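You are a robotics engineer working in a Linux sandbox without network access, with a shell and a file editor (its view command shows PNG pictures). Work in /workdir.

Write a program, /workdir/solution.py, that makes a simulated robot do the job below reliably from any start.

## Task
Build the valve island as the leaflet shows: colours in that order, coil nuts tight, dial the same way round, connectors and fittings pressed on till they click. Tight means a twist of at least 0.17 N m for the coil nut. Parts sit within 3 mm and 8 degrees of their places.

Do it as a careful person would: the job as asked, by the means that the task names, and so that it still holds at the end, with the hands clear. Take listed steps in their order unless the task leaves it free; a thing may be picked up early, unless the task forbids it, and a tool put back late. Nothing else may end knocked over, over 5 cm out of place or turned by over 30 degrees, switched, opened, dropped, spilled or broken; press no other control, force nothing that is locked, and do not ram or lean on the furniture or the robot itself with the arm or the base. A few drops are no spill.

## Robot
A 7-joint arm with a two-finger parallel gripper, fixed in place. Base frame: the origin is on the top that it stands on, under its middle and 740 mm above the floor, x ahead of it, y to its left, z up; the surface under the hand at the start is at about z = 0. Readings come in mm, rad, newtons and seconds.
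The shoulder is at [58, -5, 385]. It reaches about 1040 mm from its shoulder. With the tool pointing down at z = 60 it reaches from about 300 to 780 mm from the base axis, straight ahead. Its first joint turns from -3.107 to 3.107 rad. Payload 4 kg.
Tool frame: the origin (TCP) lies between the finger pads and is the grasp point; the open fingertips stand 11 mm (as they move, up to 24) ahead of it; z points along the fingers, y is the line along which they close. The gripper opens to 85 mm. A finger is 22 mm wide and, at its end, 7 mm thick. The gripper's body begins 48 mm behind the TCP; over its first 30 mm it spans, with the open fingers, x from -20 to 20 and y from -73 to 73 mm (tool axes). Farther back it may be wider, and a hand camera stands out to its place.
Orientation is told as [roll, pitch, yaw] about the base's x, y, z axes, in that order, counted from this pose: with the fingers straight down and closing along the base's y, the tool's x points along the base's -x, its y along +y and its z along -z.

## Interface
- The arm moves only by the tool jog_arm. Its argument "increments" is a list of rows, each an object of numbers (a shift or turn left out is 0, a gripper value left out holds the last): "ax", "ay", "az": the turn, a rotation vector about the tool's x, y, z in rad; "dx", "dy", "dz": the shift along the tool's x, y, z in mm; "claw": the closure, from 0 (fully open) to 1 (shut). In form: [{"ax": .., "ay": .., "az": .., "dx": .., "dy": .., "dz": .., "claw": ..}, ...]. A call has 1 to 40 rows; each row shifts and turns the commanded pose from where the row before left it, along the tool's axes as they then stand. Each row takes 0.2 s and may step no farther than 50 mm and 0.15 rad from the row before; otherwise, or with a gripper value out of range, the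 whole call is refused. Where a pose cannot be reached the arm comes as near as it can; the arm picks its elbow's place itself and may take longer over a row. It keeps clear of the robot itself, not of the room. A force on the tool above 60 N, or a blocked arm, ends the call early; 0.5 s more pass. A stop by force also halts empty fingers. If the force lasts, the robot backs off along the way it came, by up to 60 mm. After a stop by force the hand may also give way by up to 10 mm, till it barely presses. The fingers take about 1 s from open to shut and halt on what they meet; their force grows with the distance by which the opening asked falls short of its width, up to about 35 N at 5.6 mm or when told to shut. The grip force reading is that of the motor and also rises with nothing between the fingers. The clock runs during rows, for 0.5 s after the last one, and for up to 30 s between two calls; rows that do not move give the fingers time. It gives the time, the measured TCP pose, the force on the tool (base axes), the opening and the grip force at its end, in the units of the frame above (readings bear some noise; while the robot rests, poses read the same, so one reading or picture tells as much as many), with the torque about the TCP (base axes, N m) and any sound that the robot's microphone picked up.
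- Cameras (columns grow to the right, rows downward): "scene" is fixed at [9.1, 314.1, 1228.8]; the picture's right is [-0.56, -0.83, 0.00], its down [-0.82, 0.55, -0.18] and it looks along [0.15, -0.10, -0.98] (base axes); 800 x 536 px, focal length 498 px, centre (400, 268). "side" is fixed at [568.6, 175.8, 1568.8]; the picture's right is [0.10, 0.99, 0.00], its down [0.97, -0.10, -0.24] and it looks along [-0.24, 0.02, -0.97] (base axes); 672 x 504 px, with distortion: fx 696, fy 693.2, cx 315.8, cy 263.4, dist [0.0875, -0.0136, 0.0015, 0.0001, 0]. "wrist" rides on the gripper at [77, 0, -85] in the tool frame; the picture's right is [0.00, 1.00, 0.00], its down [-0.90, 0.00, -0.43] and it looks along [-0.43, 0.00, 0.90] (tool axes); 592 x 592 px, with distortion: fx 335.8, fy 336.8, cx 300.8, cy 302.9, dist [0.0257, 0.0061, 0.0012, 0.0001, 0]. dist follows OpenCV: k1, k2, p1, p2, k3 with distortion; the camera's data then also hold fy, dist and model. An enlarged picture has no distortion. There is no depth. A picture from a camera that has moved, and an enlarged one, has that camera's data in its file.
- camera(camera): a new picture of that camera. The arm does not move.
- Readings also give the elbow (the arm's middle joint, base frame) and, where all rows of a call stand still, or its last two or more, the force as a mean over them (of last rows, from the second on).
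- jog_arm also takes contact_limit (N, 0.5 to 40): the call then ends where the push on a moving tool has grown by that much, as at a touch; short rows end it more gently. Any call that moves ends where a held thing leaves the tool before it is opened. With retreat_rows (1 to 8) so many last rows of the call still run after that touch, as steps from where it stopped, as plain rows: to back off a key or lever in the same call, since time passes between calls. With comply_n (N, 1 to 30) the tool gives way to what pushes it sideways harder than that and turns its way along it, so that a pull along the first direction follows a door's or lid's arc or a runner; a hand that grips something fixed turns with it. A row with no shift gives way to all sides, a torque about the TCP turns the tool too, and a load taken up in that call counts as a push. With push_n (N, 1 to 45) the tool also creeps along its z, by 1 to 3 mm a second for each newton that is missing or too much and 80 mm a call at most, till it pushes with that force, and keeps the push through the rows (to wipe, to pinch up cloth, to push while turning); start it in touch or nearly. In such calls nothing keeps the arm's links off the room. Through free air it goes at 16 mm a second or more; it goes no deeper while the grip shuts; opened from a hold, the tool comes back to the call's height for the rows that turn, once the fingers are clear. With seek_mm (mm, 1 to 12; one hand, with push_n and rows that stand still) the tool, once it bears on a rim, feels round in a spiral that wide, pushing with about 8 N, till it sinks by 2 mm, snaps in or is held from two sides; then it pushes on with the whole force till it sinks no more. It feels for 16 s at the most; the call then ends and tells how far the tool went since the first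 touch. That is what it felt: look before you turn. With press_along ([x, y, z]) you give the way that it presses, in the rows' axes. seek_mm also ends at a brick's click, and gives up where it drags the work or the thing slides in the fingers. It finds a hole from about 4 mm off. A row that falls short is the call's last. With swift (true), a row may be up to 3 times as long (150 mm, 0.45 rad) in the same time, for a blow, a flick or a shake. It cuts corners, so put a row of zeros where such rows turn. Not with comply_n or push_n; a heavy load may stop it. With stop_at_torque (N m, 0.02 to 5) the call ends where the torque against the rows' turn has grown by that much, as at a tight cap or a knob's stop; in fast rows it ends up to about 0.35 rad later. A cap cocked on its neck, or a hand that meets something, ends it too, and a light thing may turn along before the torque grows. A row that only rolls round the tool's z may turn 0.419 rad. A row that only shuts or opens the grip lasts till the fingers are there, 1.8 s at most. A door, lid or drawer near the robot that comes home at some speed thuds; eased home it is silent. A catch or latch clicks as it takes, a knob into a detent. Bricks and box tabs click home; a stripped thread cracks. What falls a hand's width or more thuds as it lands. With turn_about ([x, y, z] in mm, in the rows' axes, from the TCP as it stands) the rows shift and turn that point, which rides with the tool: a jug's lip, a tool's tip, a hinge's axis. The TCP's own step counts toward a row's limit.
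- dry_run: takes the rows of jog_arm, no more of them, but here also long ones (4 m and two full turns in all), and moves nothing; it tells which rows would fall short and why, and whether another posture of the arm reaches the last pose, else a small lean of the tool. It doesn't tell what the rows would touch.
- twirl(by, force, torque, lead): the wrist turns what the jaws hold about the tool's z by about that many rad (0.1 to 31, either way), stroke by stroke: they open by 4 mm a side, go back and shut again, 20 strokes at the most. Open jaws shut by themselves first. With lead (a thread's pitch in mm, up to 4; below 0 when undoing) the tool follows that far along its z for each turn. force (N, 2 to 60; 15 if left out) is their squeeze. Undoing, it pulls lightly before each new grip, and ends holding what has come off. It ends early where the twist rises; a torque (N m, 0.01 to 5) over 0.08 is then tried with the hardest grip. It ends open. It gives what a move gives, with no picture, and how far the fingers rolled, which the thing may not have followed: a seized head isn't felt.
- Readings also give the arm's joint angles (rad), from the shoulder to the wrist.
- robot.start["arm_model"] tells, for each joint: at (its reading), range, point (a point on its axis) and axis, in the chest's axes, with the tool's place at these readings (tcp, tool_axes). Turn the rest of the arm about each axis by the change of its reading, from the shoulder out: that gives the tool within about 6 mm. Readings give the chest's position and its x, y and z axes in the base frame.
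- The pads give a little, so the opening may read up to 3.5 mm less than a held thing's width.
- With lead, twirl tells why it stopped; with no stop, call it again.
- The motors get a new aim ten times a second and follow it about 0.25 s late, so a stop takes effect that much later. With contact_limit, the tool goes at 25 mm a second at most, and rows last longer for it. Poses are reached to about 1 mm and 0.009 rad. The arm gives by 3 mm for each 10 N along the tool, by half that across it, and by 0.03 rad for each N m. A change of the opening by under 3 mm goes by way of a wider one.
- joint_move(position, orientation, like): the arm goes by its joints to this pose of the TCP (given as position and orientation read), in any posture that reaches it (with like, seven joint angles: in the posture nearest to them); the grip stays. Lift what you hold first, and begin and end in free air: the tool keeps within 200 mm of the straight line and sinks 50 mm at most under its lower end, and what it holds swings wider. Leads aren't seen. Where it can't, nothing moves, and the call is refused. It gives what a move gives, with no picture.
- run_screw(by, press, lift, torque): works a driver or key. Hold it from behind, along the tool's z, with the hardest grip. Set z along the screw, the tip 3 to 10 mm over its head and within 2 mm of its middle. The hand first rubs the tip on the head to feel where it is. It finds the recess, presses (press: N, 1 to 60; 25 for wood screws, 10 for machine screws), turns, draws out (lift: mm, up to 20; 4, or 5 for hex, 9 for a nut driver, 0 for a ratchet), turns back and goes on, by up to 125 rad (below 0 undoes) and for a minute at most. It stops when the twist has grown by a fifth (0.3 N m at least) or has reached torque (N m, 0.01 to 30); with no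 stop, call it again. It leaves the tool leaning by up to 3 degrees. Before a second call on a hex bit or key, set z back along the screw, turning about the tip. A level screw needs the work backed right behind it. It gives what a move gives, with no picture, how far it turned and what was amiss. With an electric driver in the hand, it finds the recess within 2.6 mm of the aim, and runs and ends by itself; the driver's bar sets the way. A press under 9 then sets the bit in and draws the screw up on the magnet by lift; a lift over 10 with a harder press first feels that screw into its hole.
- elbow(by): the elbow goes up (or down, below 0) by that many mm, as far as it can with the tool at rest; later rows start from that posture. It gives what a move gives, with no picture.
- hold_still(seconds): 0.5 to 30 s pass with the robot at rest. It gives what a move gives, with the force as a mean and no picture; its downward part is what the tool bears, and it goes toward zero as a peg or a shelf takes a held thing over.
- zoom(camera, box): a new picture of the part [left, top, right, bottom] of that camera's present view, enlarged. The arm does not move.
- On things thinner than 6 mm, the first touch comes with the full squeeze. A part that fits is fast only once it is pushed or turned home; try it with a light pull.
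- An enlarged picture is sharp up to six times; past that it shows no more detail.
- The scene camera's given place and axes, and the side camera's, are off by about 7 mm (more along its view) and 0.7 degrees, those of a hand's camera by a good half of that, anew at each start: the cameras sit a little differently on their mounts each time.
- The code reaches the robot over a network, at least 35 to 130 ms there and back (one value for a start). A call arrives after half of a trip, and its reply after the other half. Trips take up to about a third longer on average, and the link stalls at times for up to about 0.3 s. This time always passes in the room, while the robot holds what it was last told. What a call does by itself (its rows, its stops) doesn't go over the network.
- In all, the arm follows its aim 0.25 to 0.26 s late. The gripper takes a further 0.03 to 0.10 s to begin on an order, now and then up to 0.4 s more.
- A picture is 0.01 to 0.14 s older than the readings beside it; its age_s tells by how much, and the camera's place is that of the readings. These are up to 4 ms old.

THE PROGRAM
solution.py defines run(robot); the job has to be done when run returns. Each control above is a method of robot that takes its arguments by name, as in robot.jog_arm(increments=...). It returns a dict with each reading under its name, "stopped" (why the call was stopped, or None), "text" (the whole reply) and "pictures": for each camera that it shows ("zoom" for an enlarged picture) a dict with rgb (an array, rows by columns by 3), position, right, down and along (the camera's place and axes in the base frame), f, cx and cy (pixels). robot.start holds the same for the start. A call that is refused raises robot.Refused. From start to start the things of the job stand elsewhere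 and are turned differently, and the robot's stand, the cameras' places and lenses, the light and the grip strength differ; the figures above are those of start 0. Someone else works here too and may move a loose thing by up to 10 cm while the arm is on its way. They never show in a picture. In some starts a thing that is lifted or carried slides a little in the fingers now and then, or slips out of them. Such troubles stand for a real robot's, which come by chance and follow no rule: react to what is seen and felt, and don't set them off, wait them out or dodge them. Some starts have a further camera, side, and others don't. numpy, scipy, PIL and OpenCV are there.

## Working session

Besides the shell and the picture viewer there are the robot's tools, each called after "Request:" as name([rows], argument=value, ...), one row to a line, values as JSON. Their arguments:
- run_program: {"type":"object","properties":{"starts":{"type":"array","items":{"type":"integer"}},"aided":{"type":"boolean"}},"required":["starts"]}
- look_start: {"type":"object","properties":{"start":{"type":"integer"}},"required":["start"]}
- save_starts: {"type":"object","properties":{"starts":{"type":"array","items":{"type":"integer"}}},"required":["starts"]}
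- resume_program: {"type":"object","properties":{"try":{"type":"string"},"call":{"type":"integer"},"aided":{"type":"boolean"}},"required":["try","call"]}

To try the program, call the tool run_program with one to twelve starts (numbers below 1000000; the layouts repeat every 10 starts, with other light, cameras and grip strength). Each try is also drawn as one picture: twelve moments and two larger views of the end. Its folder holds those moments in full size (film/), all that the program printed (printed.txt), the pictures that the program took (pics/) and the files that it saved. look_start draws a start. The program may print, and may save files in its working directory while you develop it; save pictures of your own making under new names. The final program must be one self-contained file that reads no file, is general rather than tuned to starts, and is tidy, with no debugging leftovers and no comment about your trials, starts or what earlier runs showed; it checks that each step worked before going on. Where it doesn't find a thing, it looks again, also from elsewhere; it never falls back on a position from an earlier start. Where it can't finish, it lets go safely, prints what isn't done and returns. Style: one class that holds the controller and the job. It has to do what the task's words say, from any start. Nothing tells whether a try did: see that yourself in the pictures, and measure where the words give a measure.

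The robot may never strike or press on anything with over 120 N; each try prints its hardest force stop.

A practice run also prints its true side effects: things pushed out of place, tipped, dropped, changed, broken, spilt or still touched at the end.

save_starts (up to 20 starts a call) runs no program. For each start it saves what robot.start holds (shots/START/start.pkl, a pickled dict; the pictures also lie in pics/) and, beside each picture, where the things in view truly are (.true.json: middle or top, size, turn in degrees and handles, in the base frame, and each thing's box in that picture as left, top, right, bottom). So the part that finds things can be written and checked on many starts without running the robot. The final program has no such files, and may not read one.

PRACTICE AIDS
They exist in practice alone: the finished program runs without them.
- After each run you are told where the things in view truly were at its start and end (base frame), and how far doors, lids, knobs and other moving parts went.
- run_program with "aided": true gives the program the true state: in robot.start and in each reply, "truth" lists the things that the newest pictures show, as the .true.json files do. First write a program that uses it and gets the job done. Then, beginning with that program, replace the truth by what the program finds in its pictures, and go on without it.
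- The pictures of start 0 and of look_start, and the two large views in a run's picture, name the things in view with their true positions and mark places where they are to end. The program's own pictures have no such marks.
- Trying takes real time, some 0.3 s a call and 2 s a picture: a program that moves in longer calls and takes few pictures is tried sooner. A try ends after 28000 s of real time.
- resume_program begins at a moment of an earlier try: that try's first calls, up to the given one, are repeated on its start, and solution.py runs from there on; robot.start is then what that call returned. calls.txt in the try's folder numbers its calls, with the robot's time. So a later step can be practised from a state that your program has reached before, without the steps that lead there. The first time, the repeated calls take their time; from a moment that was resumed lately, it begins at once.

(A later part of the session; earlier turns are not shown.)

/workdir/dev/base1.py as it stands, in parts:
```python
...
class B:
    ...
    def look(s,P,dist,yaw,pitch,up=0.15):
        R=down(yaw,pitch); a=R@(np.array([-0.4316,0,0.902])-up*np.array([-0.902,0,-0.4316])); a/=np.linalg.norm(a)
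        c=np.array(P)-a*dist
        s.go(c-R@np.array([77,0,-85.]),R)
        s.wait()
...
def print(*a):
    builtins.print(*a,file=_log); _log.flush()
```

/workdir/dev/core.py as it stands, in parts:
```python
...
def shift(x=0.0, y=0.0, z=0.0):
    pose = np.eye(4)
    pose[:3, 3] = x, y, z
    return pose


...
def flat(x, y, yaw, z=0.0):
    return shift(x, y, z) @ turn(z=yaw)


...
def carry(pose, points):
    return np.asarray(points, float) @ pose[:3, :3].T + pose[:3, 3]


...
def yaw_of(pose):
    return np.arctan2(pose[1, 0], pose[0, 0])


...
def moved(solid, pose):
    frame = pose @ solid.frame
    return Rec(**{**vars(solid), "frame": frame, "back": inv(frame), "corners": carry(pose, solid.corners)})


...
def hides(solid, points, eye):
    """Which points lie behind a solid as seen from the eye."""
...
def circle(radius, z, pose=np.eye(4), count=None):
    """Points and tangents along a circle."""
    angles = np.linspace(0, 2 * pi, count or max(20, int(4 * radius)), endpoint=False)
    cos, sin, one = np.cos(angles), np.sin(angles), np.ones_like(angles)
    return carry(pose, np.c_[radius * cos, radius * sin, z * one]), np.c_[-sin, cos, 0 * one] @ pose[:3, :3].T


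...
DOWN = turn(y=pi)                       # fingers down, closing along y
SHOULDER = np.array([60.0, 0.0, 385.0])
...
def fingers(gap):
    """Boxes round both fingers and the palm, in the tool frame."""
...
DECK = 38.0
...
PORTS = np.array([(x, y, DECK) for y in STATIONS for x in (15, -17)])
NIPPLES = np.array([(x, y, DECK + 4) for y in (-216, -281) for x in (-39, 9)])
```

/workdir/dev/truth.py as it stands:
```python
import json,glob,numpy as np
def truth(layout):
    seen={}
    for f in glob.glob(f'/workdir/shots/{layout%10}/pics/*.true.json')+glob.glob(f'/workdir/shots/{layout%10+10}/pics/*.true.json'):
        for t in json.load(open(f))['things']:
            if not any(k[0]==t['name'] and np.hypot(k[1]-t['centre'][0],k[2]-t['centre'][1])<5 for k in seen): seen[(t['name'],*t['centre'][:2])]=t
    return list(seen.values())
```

View /tmp/m.png

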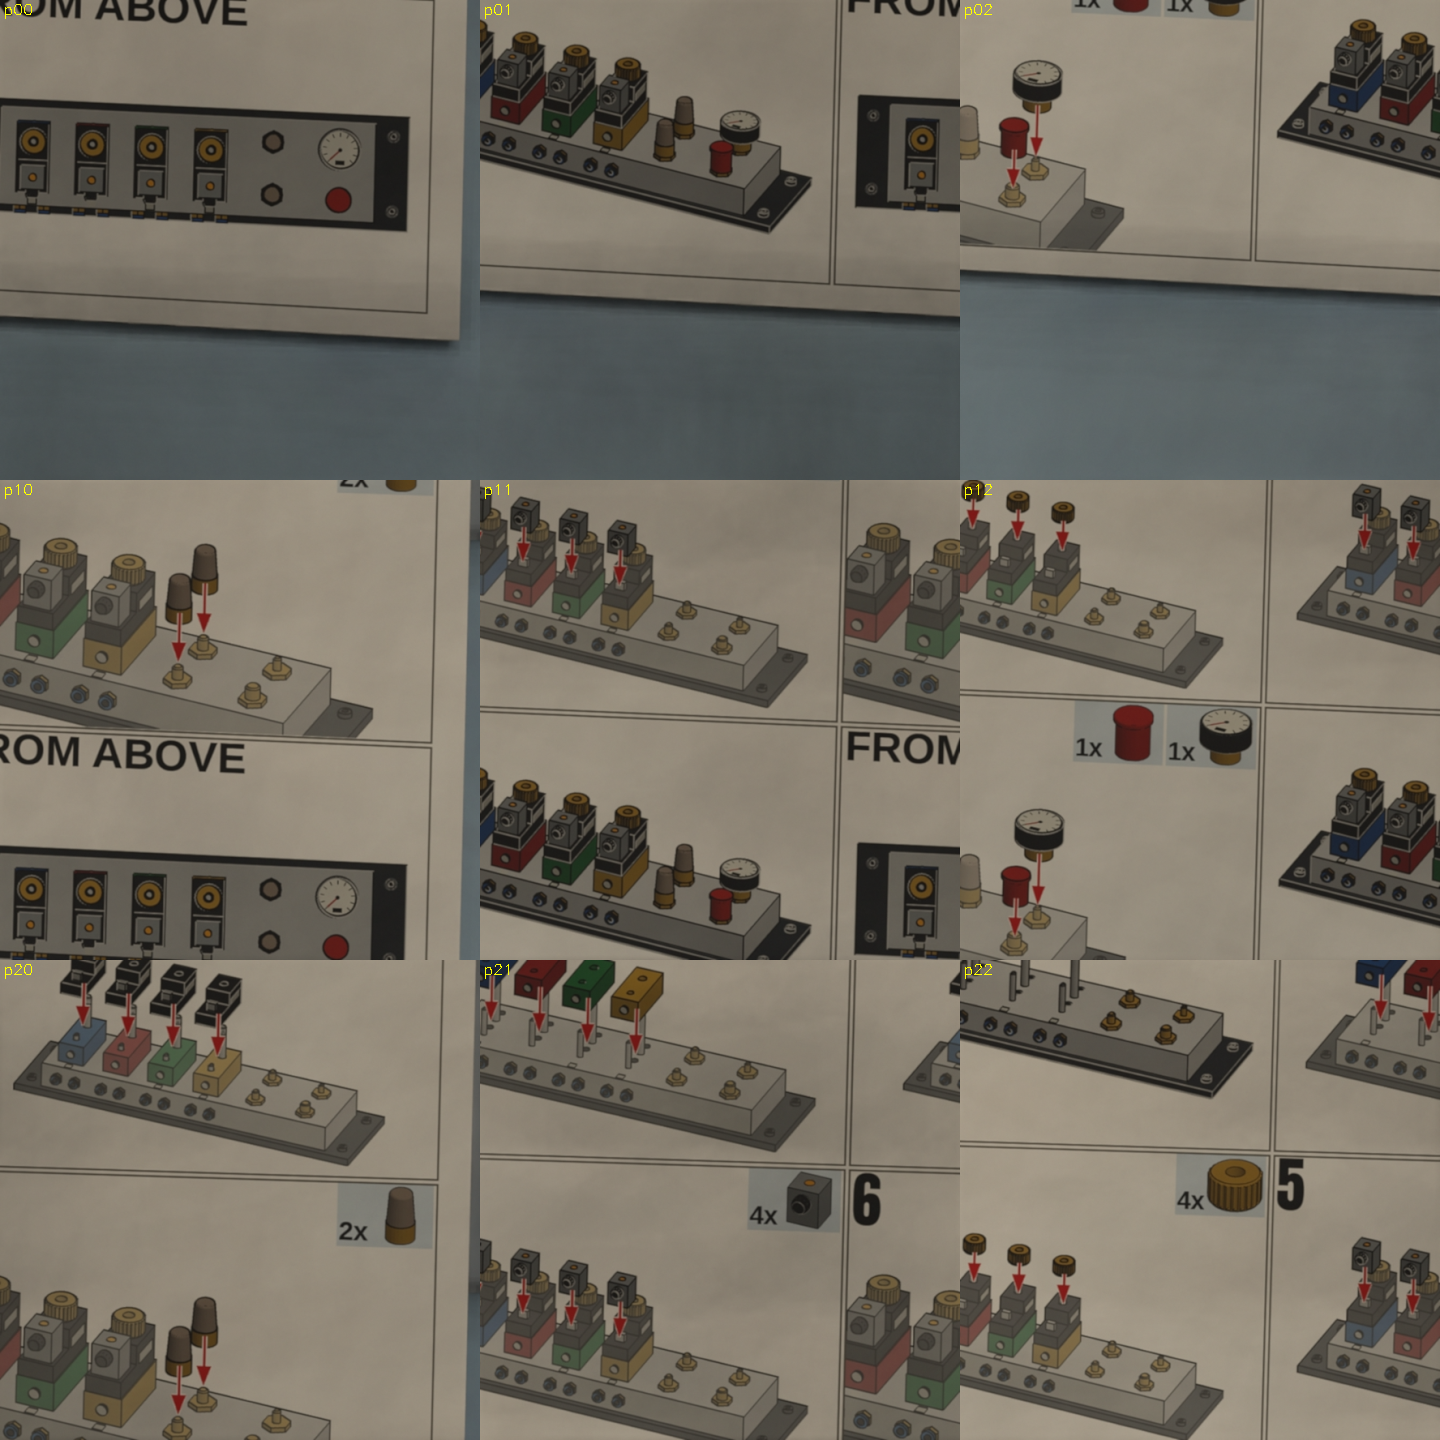

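```bash
cd /workdir; cp dev/core.py dev/p1.py; cat > dev/p2.py <<'E'


# ---------------------------------------------------------------- pictures

def view_of(picture, tool, mount):
    """A picture without distortion, with the camera's place."""
    focal = np.array([picture["f"], picture.get("fy", picture["f"])])
    centre = np.array([picture["cx"], picture["cy"]])
    rgb = np.ascontiguousarray(picture["rgb"])
    if "dist" in picture:
        lens = np.array([[focal[0], 0, centre[0]], [0, focal[1], centre[1]], [0, 0, 1]])
        rgb = cv2.undistort(rgb, lens, np.array(picture["dist"], float))
    tone = np.log(cv2.GaussianBlur(rgb.astype(np.float32), (0, 0), 0.8) + 6)
    pose = tool @ mount
    return Rec(tone=tone, size=np.array(rgb.shape[1::-1]), focal=focal, centre=centre,
               tool=tool, pose=pose, back=inv(pose), eye=pose[:3, 3])


def project(view, points):
    local = carry(view.back, points)
    return local[..., :2] / np.maximum(local[..., 2:], 1) * view.focal + view.centre


def sight(view, pixels, plane):
    """Where the rays through pixels meet the xy plane of a pose, in that pose's axes."""
    camera = inv(plane) @ view.pose
    across = (np.asarray(pixels, float) - view.centre) / view.focal
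    rays = across @ camera[:3, :2].T + camera[:3, 2]
    return camera[:3, 3] + rays * camera[2, 3] / np.maximum(-rays[..., 2:], 1e-3)


def framed(view, pixels, border=4):
    return ((pixels >= border) & (pixels < view.size - border)).all(-1)


def sample(image, pixels):
    """An image's values at a grid of pixels."""
    pixels = pixels.astype(np.float32)
    return cv2.remap(image, pixels[..., 0], pixels[..., 1], cv2.INTER_LINEAR, borderMode=cv2.BORDER_REPLICATE)


def hue(tone):
    """Warmth, greenness and lightness. Shade alters only the last."""
    red, green, blue = np.moveaxis(tone, -1, 0)
    return np.stack([red - blue, green - (red + blue) / 2, (red + green + blue) / 3], -1)


def hidden(solids, points, eye):
    covered = np.zeros(len(points), bool)
    rays = points - eye
    for solid in solids:
        middle = solid.frame[:3, 3] - eye
        along = np.clip(rays @ middle / (rays ** 2).sum(1), 0, 1)
        near = norm(rays * along[:, None] - middle, axis=1) < norm(solid.half)
        covered[near] |= hides(solid, points[near], eye)
    return covered


def grown(solid, by):
    return Rec(**{**vars(solid), "half": solid.half + by, "radii": getattr(solid, "radii", 0) + by})


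def open_table(view, screens):
    """The pixels whose rays reach the table's level near the robot without meeting a screen."""
    grid = np.stack(np.meshgrid(*[np.arange(1.5, size, 4) for size in view.size]), -1)
    points = sight(view, grid.reshape(-1, 2), shift(z=1)) + [0, 0, 1]
    free = (norm(points - SHOULDER, axis=1) < 1050) & (points[:, 0] > -150)
    free &= norm(points[:, :2] - view.eye[:2], axis=1) < 1.3 * view.eye[2]
    free &= ~hidden([grown(solid, 4) for solid in screens], points, view.eye)
    free = free.reshape(grid.shape[:2]).astype(np.uint8)
    return cv2.resize(free, tuple(view.size), interpolation=cv2.INTER_NEAREST).astype(bool)


def patches(mask, least):
    """Each connected patch of a mask as an array of pixels."""
    count, labels, stats, _ = cv2.connectedComponentsWithStats(mask.astype(np.uint8))
    for label in range(1, count):
        left, top, width, height, area = stats[label]
        if area >= least:
            yield np.argwhere(labels[top:top + height, left:left + width] == label)[:, ::-1] + [left, top]


def black_dots(view, plane):
    """Middles, in pixels, of the whole black dots of a port's size on a plane."""
    light = view.tone.mean(-1)
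    size = int(14 * view.focal[0] / (view.eye[2] - plane[2, 3])) | 1
    depth = cv2.morphologyEx(np.exp(light), cv2.MORPH_CLOSE, np.ones((size, size), np.uint8)) / np.exp(light)
    found = []
    for pixels in patches(depth > 1.7, 12):
        spots = sight(view, pixels, plane)[:, :2]
        radii = 2 * np.sqrt(np.maximum(np.linalg.eigvalsh(np.cov(spots.T)), 0))
        slack = 0.15 + 0.7 * view.eye[2] / view.focal[0]
        if framed(view, pixels).all() and np.ptp(radii) < slack and abs(radii.mean() - 4) < 0.3 + slack:
            found.append(project(view, carry(plane, np.r_[spots.mean(0), 0])))
    return np.reshape(found, (-1, 2))


def align(model, seen):
    """The flat pose that best carries model points onto seen ones."""
    a, b = [p[:, 0] + 1j * p[:, 1] for p in (model, seen)]
    spin = np.exp(1j * np.angle(np.vdot(a - a.mean(), b - b.mean())))
    origin = b.mean() - spin * a.mean()
    return flat(origin.real, origin.imag, np.angle(spin))


def find_manifold(view):
    """The island's frame, from the pattern of brass nipples and black ports, or None."""
    colour = hue(view.tone)
    colour -= np.median(colour, (0, 1))
    brass = [sight(view, p.mean(0), shift(z=DECK + 4))
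             for p in patches((colour[..., 0] > 0.6) & (colour[..., 1] > 0.08), 60)]
    dots = sight(view, black_dots(view, shift(z=DECK)), shift(z=DECK))
    best, most = None, 7
    for nipple, dot, own_nipple, own_dot in product(brass, dots, NIPPLES[2:], PORTS[:6]):
        if abs(norm(nipple - dot) - norm((own_nipple - own_dot)[:2])) > 6:
            continue
        pose = align(np.array([own_nipple, own_dot]), np.array([nipple, dot]))
        pairs = [(own, seen) for group, found in ((NIPPLES, brass), (PORTS, dots))
                 for own, seen in product(group, found) if norm((carry(pose, own) - seen)[:2]) < 6]
        if len(pairs) > most:
            best, most = align(*np.swapaxes(pairs, 0, 1)), len(pairs)
    return best
E
cat > dev/off.py <<'E'
import sys,pickle,glob,time
sys.path.insert(0,'/workdir/dev')
exec(open('/workdir/dev/p1.py').read()+open('/workdir/dev/p2.py').read())
from truth import truth
np.set_printoptions(precision=2, suppress=True, linewidth=220)
def tool_of(p):
    T=shift(*p['tcp']); T[:3,:3]=Rotation.from_euler('xyz',p['ori']).as_matrix(); return T@DOWN
def load(f,mount=None):
    p=pickle.load(open(f,'rb')); T=p['tool'] if 'tool' in p else tool_of(p)
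    if mount is None: mount=p.get('mount')
    if mount is None:
        C=np.eye(4); C[:3]=np.column_stack([p[k] for k in ('right','down','along','position')]); mount=inv(T)@C
    v=view_of(p,T,mount); v.p=p; return v
def bgr(v,g=0.7): return np.ascontiguousarray((255*(np.clip(np.exp(v.tone)-6,0,255)/255)**g).astype(np.uint8)[...,::-1])
def grid(ims,cols,size,out='/tmp/m.png'):
    ims=[cv2.resize(i,(size,int(size*i.shape[0]/i.shape[1])),interpolation=cv2.INTER_AREA) for i in ims]
    while len(ims)%cols: ims.append(np.zeros_like(ims[0]))
    cv2.imwrite(out,np.vstack([np.hstack(ims[i:i+cols]) for i in range(0,len(ims),cols)]))
E
cat > /tmp/t.py <<'E'
exec(open('/workdir/dev/off.py').read())
for s in range(20,30):
    for k in (0,2,4,5,7,8):
        v=load(f'runs/009_start{s}/s{k}.pkl'); t=time.time(); m=find_manifold(v)
        if m is not None or k in (0,5): print(s,k,len(black_dots(v,shift(z=DECK))),None if m is None else (m[:2,3],round(yaw_of(m),3)),round(time.time()-t,2))
E
python3 /tmp/t.py
```

```text
20 0 8 (array([301.53, 311.91]), np.float64(-0.006)) 0.06
20 2 12 (array([299.34, 309.35]), np.float64(-0.012)) 0.05
20 5 12 (array([305.31, 312.54]), np.float64(-0.007)) 0.07
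21 0 14 (array([305.83, 210.45]), np.float64(0.006)) 0.09
21 2 13 (array([305.87, 214.3 ]), np.float64(0.006)) 0.06
21 5 14 (array([301.96, 207.03]), np.float64(0.007)) 0.07
22 0 9 None 0.06
22 5 11 None 0.06
23 0 20 (array([297.71,   9.55]), np.float64(-0.003)) 0.09
23 5 17 (array([297.05,  11.62]), np.float64(0.002)) 0.1
23 7 13 (array([298.04,  12.59]), np.float64(-0.006)) 0.07
24 0 14 (array([304.5 , 210.78]), np.float64(-0.002)) 0.07
24 5 12 (array([304.15, 211.06]), np.float64(0.0)) 0.06
25 0 13 (array([302.51, 164.78]), np.float64(0.005)) 0.06
25 5 15 (array([304.86, 162.09]), np.float64(0.0)) 0.1
26 0 13 (array([303.91, 118.02]), np.float64(0.005)) 0.05
26 5 14 (array([305.72, 115.9 ]), np.float64(0.008)) 0.08
27 0 10 (array([306.34, 308.01]), np.float64(0.001)) 0.06
27 2 15 (array([305.82, 310.72]), np.float64(0.0)) 0.09
27 5 11 (array([305.48, 302.46]), np.float64(-0.002)) 0.06
28 0 15 (array([305.81, 214.14]), np.float64(-0.003)) 0.08
28 5 14 (array([307.15, 208.34]), np.float64(-0.003)) 0.08
29 0 13 (array([307.18, 310.46]), np.float64(-0.01)) 0.09
29 2 15 (array([304.03, 311.08]), np.float64(-0.008)) 0.06
29 5 10 (array([310.1 , 304.73]), np.float64(-0.014)) 0.06
```

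```bash
cd /workdir; cat > /tmp/t.py <<'E'
exec(open('/workdir/dev/off.py').read())
ims=[]
for s,k in ((22,0),(22,5),(22,2),(23,0),(26,0),(29,0)):
    v=load(f'runs/009_start{s}/s{k}.pkl'); im=bgr(v)
    for u in black_dots(v,shift(z=DECK)): cv2.circle(im,tuple(map(int,u)),6,(0,0,255),1)
    ims.append(im)
grid(ims,3,592)
E
python3 /tmp/t.py
```

```text
(no output)
```

View /tmp/m.png

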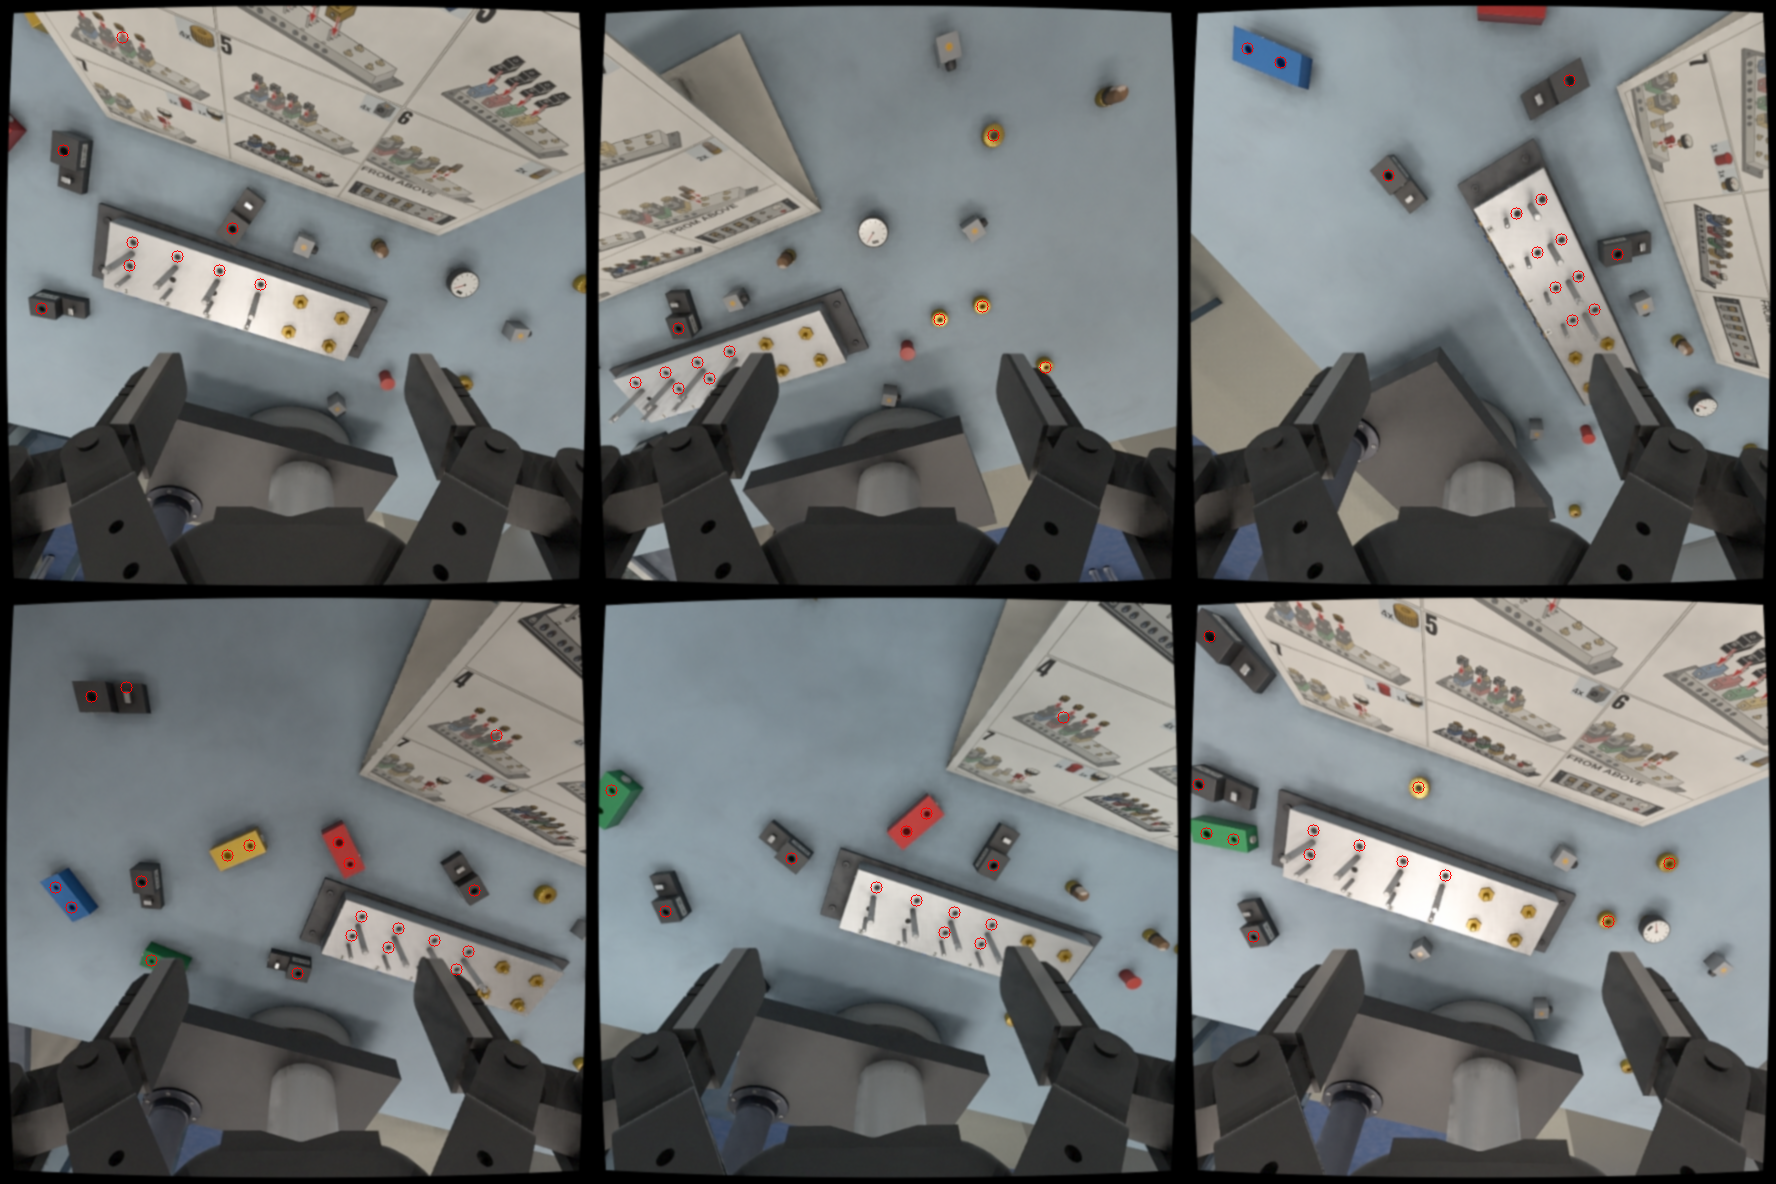

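```bash
cd /workdir; python3 - <<'E'
s=open('dev/p1.py').read()
s=s.replace("for y in (-216, -281) for x in (-39, 9)","for y in (-216, -270) for x in (-39, 7)")
open('dev/p1.py','w').write(s)
s=open('dev/p2.py').read()
a=s.index('def view_of'); b=s.index('def project')
s=s[:a]+'''def lens_of(picture):
    return np.array([[picture["f"], 0, picture["cx"]], [0, picture.get("fy", picture["f"]), picture["cy"]], [0, 0, 1]])


def view_of(picture, tool, mount):
    """A picture without distortion, with the camera's place."""
    rgb, lens, pose = np.ascontiguousarray(picture["rgb"]), lens_of(picture), tool @ mount
    if "dist" in picture:
        distortion = np.array(picture["dist"], float)
        lens = cv2.getOptimalNewCameraMatrix(lens, distortion, rgb.shape[1::-1], 0)[0]
        rgb = cv2.undistort(rgb, lens_of(picture), distortion, None, lens)
    tone = np.log(cv2.GaussianBlur(rgb.astype(np.float32), (0, 0), 0.8) + 6)
    return Rec(tone=tone, size=np.array(rgb.shape[1::-1]), focal=np.diag(lens)[:2], centre=lens[:2, 2],
               tool=tool, pose=pose, back=inv(pose), eye=pose[:3, 3])


'''+s[b:]
s+='''

# Warmth, greenness and lightness beside the table's, and the area seen from above in mm^2.
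LOOKS = {
    ("body", "red"): (1.49, -0.65, -0.5, 2500), ("body", "green"): (-0.17, 0.72, -0.5, 2500),
    ("body", "blue"): (-1.03, 0.06, -0.3, 2500), ("body", "yellow"): (1.41, 0.35, -0.1, 2500),
    ("coil", None): (0.22, 0.0, -0.84, 1870), ("nut", None): (1.16, 0.26, -0.3, 680),
    ("connector", None): (0.18, 0.0, 0.0, 610), ("silencer", None): (0.55, 0.0, -0.7, 590),
    ("cap", None): (0.97, -0.4, -0.4, 740), ("gauge", None): (0.24, 0.0, 0.43, 1170),
}


def beside_table(view, free):
    """A view's colours less the table's, and the pixels that stand out from it."""
    colour = hue(view.tone)
    colour -= np.median(colour[free], 0)
    differs = (colour[..., 0] > 0.09) | (colour[..., 0] < -0.25) | (colour[..., 1] > 0.15)
    differs = cv2.morphologyEx(differs.astype(np.uint8), cv2.MORPH_OPEN, np.ones((2, 2), np.uint8))
    return colour, cv2.morphologyEx(differs, cv2.MORPH_CLOSE, np.ones((3, 3), np.uint8)).astype(bool)


def find_parts(view, free):
    """Things that lie whole in a view with table all round them, each with the kinds it resembles."""
    colour, differs = beside_table(view, free)
    inside = cv2.erode(free.astype(np.uint8), np.ones((3, 3), np.uint8), borderValue=0)
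    found = []
    for pixels in patches(differs & free, 40):
        columns, rows = pixels.T
        outline = sight(view, cv2.convexHull(pixels)[:, 0], shift(z=14))
        area = cv2.contourArea(outline[:, :2].astype(np.float32))
        if not inside[rows, columns].all() or not 200 < area < 7000:
            continue
        shades = colour[rows, columns]
        found.append(Rec(spot=sight(view, pixels.mean(0), shift(z=14)) + [0, 0, 14], look=np.r_[np.median(shades, 0), area], shades=shades,pixels=pixels))
    return found
'''
open('dev/p2.py','w').write(s)
E
cat > /tmp/t.py <<'E'
exec(open('/workdir/dev/off.py').read())
rows=[];ims=[]
for s in range(20,30):
    vs=[load(f'runs/009_start{s}/s{k}.pkl') for k in (0,2,4,5,7,8)]
    ms=[find_manifold(v) for v in vs]; print(s,[None if m is None else m[:2,3].round() for m in ms])
    m=[m for m in ms if m is not None][0]
    scr=STAND+[moved(box((-66,40),(-325,58),(0,40)),m),moved(box((-40,8),(-170,8),(0,104)),m)]
    tr=truth(s)
    for v in vs:
        free=open_table(v,scr+[moved(f,v.tool) for f in fingers(85)+[box((-20,20),(-72,72),(-100,-60))]])
        im=bgr(v); im[~free]//=2
        for d in find_parts(v,free):
            t=min(tr,key=lambda t:norm(np.array(t['centre'][:2])-d.spot[:2])); e=norm(np.array(t['centre'][:2])-d.spot[:2])
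            rows.append((s,t['name'] if e<20 else '?',e,d,v.eye))
            cv2.circle(im,tuple(map(int,d.pixels.mean(0))),5,(0,0,255) if e>=20 else (0,255,0),-1)
        if s in (22,25): ims.append(im)
pickle.dump(rows,open('/tmp/rows.pkl','wb'))
grid(ims,4,440)
E
python3 /tmp/t.py
```

```text
20 [array([301., 310.]), array([299., 308.]), None, array([304., 366.]), None, None]
21 [None, None, None, None, None, None]Traceback (most recent call last):
  File "/tmp/t.py", line 6, in <module>
    m=[m for m in ms if m is not None][0]
      ~~~~~~~~~~~~~~~~~~~~~~~~~~~~~~~~^^^
IndexError: list index out of range
```

View /tmp/m.png

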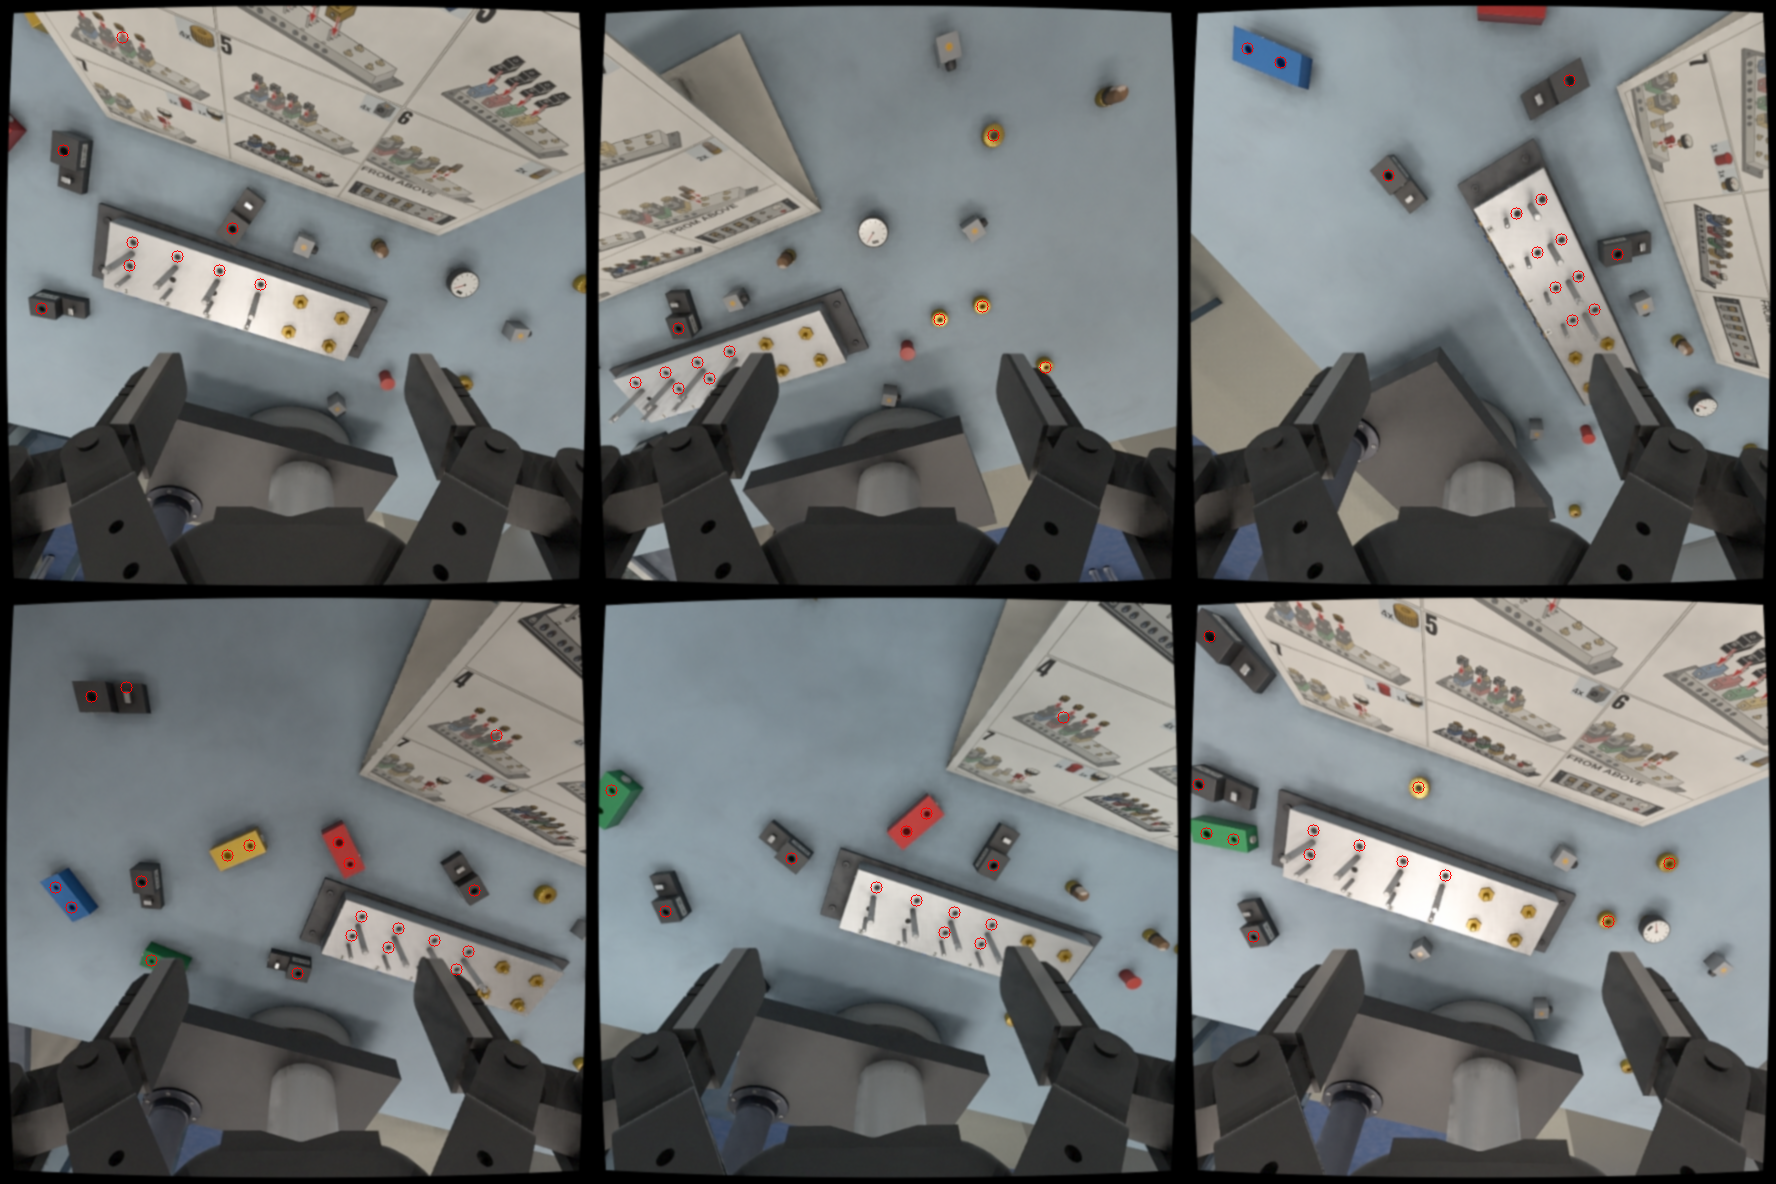

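```bash
cd /workdir; cat > /tmp/t.py <<'E'
exec(open('/workdir/dev/off.py').read())
for s in range(20,30):
    for k in (0,5):
        v=load(f'runs/009_start{s}/s{k}.pkl')
        colour = hue(v.tone); colour -= np.median(colour, (0, 1))
        b=np.array([sight(v, p.mean(0), shift(z=DECK + 4)) for p in patches((colour[..., 0] > 0.6) & (colour[..., 1] > 0.08), 60)])[:,:2]
        d=sight(v,black_dots(v,shift(z=DECK)),shift(z=DECK))[:,:2]
        d=d[abs(d[:,0]-320)<9]; d=d[np.argsort(-d[:,1])]
        b=b[(abs(b[:,0]-287)<35)]; b=b[np.argsort(-b[:,1])]
        print(s,k,'dots',d.round().astype(int).tolist(),'brass',b.round().astype(int).tolist())
E
python3 /tmp/t.py
```

```text
20 0 dots [[316, 311], [316, 257], [315, 203], [315, 150]] brass [[263, 95], [311, 94], [261, 35], [307, 35]]
20 5 dots [[320, 313], [320, 259], [320, 204], [319, 150]] brass [[267, 94], [314, 93], [264, 34], [310, 34]]
21 0 dots [[320, 210], [321, 156], [321, 102], [321, 48]] brass [[318, -7], [270, -8], [314, -67], [268, -68]]
21 5 dots [[317, 208], [317, 153], [317, 99], [318, 45]] brass [[314, -12], [266, -12], [311, -72], [265, -72], [281, -196]]
22 0 dots [[317, 306], [317, 253], [317, 200], [317, 147]] brass [[313, 93], [266, 93], [309, 34], [264, 34], [273, -175]]
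22 5 dots [[318, 298], [318, 246], [318, 194], [318, 141]] brass [[267, 86], [314, 85], [265, 28], [310, 27], [270, -147], [270, -203]]
23 0 dots [[312, 9], [312, -45], [313, -99], [313, -153]] brass [[308, -207], [257, -209], [304, -267], [258, -269]]
23 5 dots [[312, 10], [312, -43], [312, -97], [312, -151]] brass [[308, -206], [261, -206], [304, -265], [258, -266]]
24 0 dots [[328, 323], [319, 211], [319, 157], [319, 102], [319, 48]] brass [[267, -7], [315, -7], [311, -67], [264, -68], [283, -334]]
24 5 dots [[327, 320], [319, 212], [319, 158], [319, 103], [319, 49]] brass [[267, -8], [315, -8], [264, -68], [311, -68], [283, -359]]
25 0 dots [[318, 163], [318, 109], [318, 56], [318, 3]] brass [[314, -51], [266, -52], [312, -112]]
25 5 dots [[319, 160], [319, 107], [320, 53], [319, 0], [320, -226]] brass [[268, -56], [315, -56], [266, -115], [312, -115]]
26 0 dots [[319, 227], [319, 117], [319, 63], [320, 9], [320, -44]] brass [[316, -99], [312, -158]]
26 5 dots [[321, 221], [321, 117], [321, 62], [321, 8], [322, -46]] brass [[318, -103], [270, -103], [315, -162], [269, -163], [301, -414]]
27 0 dots [[321, 306], [321, 253], [321, 199], [321, 146]] brass [[270, 91], [317, 91], [313, 32], [268, 31], [300, -82], [284, -191]]
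27 5 dots [[319, 299], [320, 247], [320, 194], [319, 141]] brass [[316, 85], [268, 85], [266, 27], [312, 26], [298, -110], [279, -218]]
28 0 dots [[316, 403], [320, 212], [320, 159], [320, 105], [320, 51]] brass [[316, 382], [269, -3], [316, -3], [312, -62], [266, -63]]
28 5 dots [[321, 205], [321, 152], [321, 100], [321, 46]] brass [[310, 334], [270, -9], [317, -9], [267, -68], [313, -68]]
29 0 dots [[322, 310], [321, 256], [321, 202], [320, 148]] brass [[269, 93], [316, 92], [265, 33], [311, 33]]
29 5 dots [[324, 302], [324, 249], [323, 197], [323, 143]] brass [[270, 87], [318, 87], [267, 29], [313, 28]]
```

```bash
cd /workdir; python3 - <<'E'
s=open('dev/p1.py').read()
s=s.replace("NIPPLES = np.array([(x, y, DECK + 4) for y in (-216, -270) for x in (-39, 7)])","NIPPLES = np.array([(-36, -217, 42), (12, -217, 42), (-38, -277, 42), (8, -277, 42)], float)")
open('dev/p1.py','w').write(s)
E
cat > /tmp/t.py <<'E'
exec(open('/workdir/dev/off.py').read())
rows=[];ims=[]
for s in range(20,30):
    vs=[load(f'runs/009_start{s}/s{k}.pkl') for k in (0,2,4,5,7,8)]
    ms=[find_manifold(v) for v in vs]; print(s,[None if m is None else m[:2,3].round().tolist() for m in ms])
    m=[m for m in ms if m is not None][0]
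    scr=STAND+[moved(box((-66,40),(-325,58),(0,40)),m),moved(box((-40,8),(-170,8),(0,104)),m)]
    tr=truth(s)
    for v in vs:
        free=open_table(v,scr+[moved(f,v.tool) for f in fingers(85)+[box((-20,20),(-72,72),(-100,-60))]])
        im=bgr(v); im[~free]//=2
        for d in find_parts(v,free):
            t=min(tr,key=lambda t:norm(np.array(t['centre'][:2])-d.spot[:2])); e=norm(np.array(t['centre'][:2])-d.spot[:2])
            rows.append((s,t['name'] if e<20 else '?',e,d,v.eye))
            cv2.circle(im,tuple(map(int,d.pixels.mean(0))),5,(0,0,255) if e>=20 else (0,255,0),-1)
        if s in (22,25): ims.append(im)
pickle.dump(rows,open('/tmp/rows.pkl','wb'))
grid(ims,4,440)
E
python3 /tmp/t.py
```

```text
20 [[301.0, 311.0], [300.0, 309.0], None, [305.0, 312.0], None, None]
21 [[306.0, 210.0], [306.0, 214.0], None, [302.0, 206.0], None, None]
22 [[303.0, 309.0], None, None, [304.0, 302.0], None, None]
23 [[298.0, 9.0], None, None, [297.0, 11.0], [298.0, 12.0], None]
24 [[304.0, 210.0], [305.0, 209.0], None, [304.0, 211.0], None, None]
25 [[303.0, 164.0], None, None, [305.0, 162.0], None, None]
26 [[304.0, 118.0], None, None, [306.0, 115.0], None, None]
27 [[306.0, 307.0], [306.0, 311.0], None, [305.0, 302.0], None, None]
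28 [[306.0, 213.0], None, None, [307.0, 208.0], None, None]
29 [[307.0, 310.0], [304.0, 311.0], None, [310.0, 304.0], None, None]
```

View /tmp/m.png

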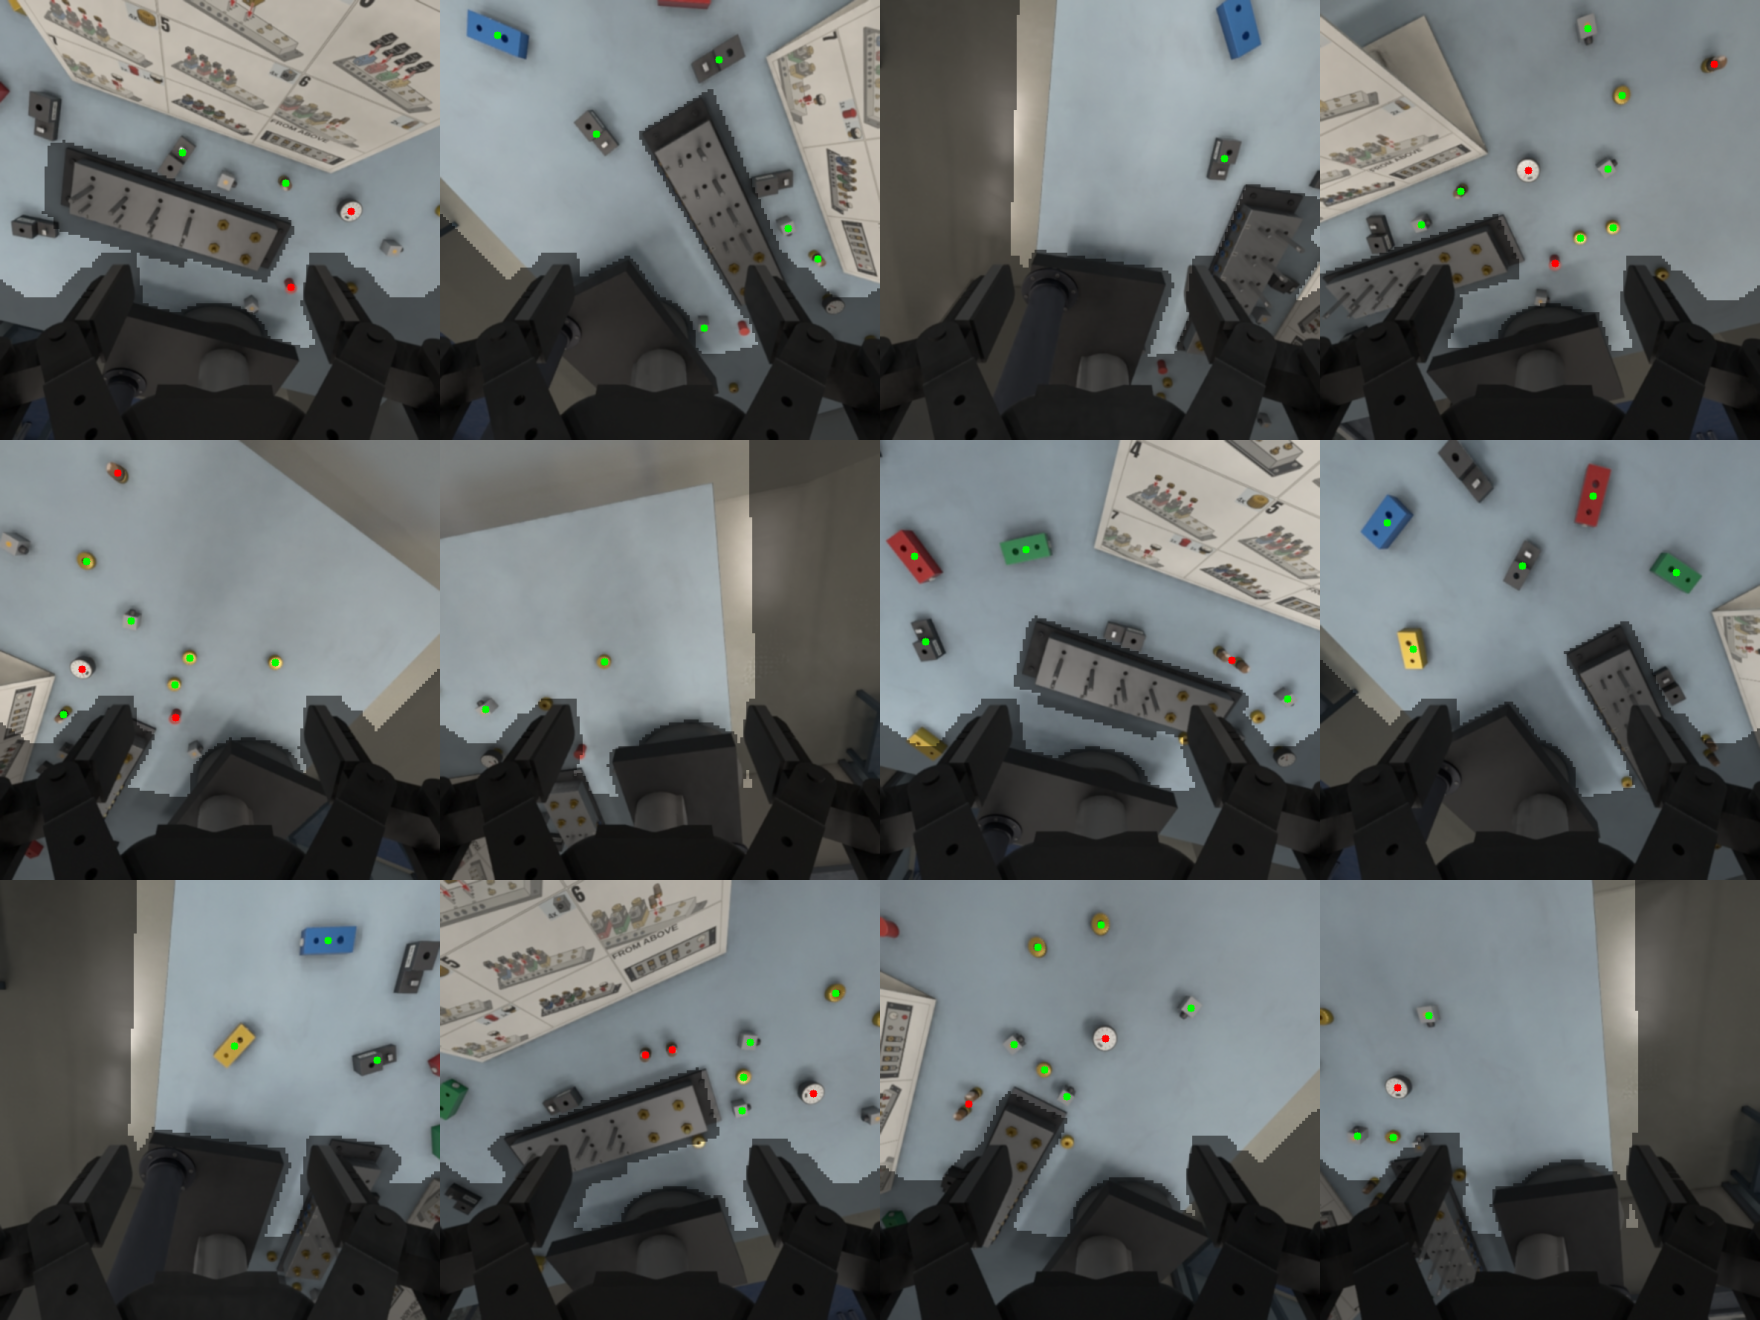

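```bash
cd /workdir; cat > /tmp/t.py <<'E'
exec(open('/workdir/dev/off.py').read())
rows=pickle.load(open('/tmp/rows.pkl','rb'))
from collections import defaultdict
G=defaultdict(list)
keys=list(LOOKS); L=np.array([LOOKS[k] for k in keys]); 
for s,n,e,d,eye in rows:
    f=np.r_[d.look[:3],np.log(d.look[3])]; P=L.copy(); P[:,3]=np.log(P[:,3])
    D=norm((P-f)/[0.25,0.13,0.35,0.3],axis=1); k=keys[D.argmin()]
    G[(n,k)].append(np.r_[f[:3],d.look[3],D.min(),np.sort(D)[1],e,(d.shades[:,0]>0.6).mean()])
for k,v in sorted(G.items(),key=str):
    v=np.array(v); print(k,len(v)); print('    ',np.percentile(v,2,axis=0),'\n    ',np.median(v,0),'\n    ',np.percentile(v,98,axis=0))
E
python3 /tmp/t.py
```

```text
('?', ('cap', None)) 23
     [  0.8   -0.47  -0.63 597.95   0.33   3.05  52.62   0.6 ] 
     [  0.93  -0.4   -0.49 797.41   0.87   3.62  82.37   0.66] 
     [   1.2    -0.31   -0.27 1100.7     1.62    4.46  115.19    0.75]
('?', ('coil', None)) 2
     [   0.52   -0.01   -0.74 1654.83    1.32    3.44  145.64    0.42] 
     [   0.53   -0.01   -0.7  1687.2     1.34    3.51  146.51    0.43] 
     [   0.53   -0.     -0.67 1719.58    1.36    3.57  147.38    0.44]
('?', ('connector', None)) 4
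     [  0.1   -0.02  -0.49 268.98   1.05   1.7  124.8    0.  ] 
     [  0.17  -0.01  -0.39 536.63   1.36   2.21 185.06   0.06] 
     [  0.18  -0.01   0.28 661.33   3.04   3.28 190.57   0.08]
('?', ('gauge', None)) 20
     [   0.21   -0.02    0.17 1165.52    0.22    2.31   60.95    0.  ] 
     [   0.24   -0.01    0.33 1226.86    0.33    2.56  109.07    0.  ] 
     [   0.25   -0.01    0.45 1683.18    1.38    3.19  158.13    0.  ]
('?', ('silencer', None)) 38
     [  0.37  -0.02  -1.06 349.46   0.15   1.96  49.46   0.21] 
     [  0.52  -0.01  -0.72 580.06   0.85   2.57 106.28   0.41] 
     [  0.63   0.02  -0.51 925.6    2.12   3.67 158.33   0.54]
('bronze silencer', ('silencer', None)) 6
     [  0.47  -0.02  -0.92 381.34   0.4    2.43   3.54   0.27] 
     [  0.5   -0.01  -0.76 544.06   0.98   2.77   5.92   0.39] 
     [  0.61  -0.01  -0.65 865.72   1.6    3.05   8.53   0.52]
('coil connector', ('connector', None)) 80
     [  0.14  -0.02  -0.34 334.5    0.14   1.65   1.     0.02] 
     [  0.17  -0.02  -0.03 611.43   0.38   2.37   5.31   0.06] 
     [  0.2   -0.01   0.12 950.33   2.03   3.18  12.36   0.09]
('coil nut', ('connector', None)) 1
     [  0.6    0.11   0.06 789.85   2.08   2.38   6.38   0.5 ] 
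     [  0.6    0.11   0.06 789.85   2.08   2.38   6.38   0.5 ] 
     [  0.6    0.11   0.06 789.85   2.08   2.38   6.38   0.5 ]
('coil nut', ('nut', None)) 96
     [  0.88   0.21  -0.72 589.34   0.23   2.76   1.04   0.64] 
     [  1.14   0.26  -0.42 711.84   0.75   3.32   5.29   0.7 ] 
     [  1.26   0.31  -0.05 889.47   1.51   3.75  13.24   0.75]
('solenoid coil', ('coil', None)) 61
     [   0.16   -0.03   -1.14 1453.35    0.24    3.37    0.72    0.  ] 
     [   0.21   -0.03   -0.88 2007.9     0.63    4.02    4.48    0.  ] 
     [   0.26   -0.02   -0.6  2434.85    1.25    4.82   12.03    0.  ]
('solenoid coil', ('silencer', None)) 1
     [  0.1   -0.02  -0.86 525.42   1.92   2.54  11.95   0.  ] 
     [  0.1   -0.02  -0.86 525.42   1.92   2.54  11.95   0.  ] 
     [  0.1   -0.02  -0.86 525.42   1.92   2.54  11.95   0.  ]
('valve body', ('body', 'blue')) 11
     [  -1.08    0.05   -0.79 2246.88    0.46    5.1     1.89    0.  ] 
     [  -1.04    0.06   -0.44 2700.64    0.67    5.29    4.54    0.  ] 
     [  -1.      0.07   -0.37 3362.44    1.51    5.73    8.8     0.  ]
('valve body', ('body', 'green')) 12
     [  -0.23    0.69   -0.95 2262.81    0.13    5.71    2.33    0.  ] 
     [  -0.18    0.72   -0.82 2574.41    1.02    5.99    5.07    0.  ] 
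     [  -0.13    0.75   -0.49 3383.86    1.49    6.1     7.25    0.  ]
('valve body', ('body', 'red')) 10
     [   1.31   -0.68   -0.96 2509.14    0.48    5.29    0.87    0.78] 
     [   1.49   -0.65   -0.87 2932.48    1.25    5.6     3.73    0.81] 
     [   1.55   -0.6    -0.58 3499.53    1.85    5.85    7.09    0.84]
('valve body', ('body', 'yellow')) 9
     [   1.29    0.32   -0.4  2531.55    0.41    4.58    0.83    0.79] 
     [   1.42    0.36   -0.15 3078.97    0.71    5.19    3.1     0.82] 
     [   1.46    0.37    0.13 3755.19    1.45    5.84    8.11    0.85]
```

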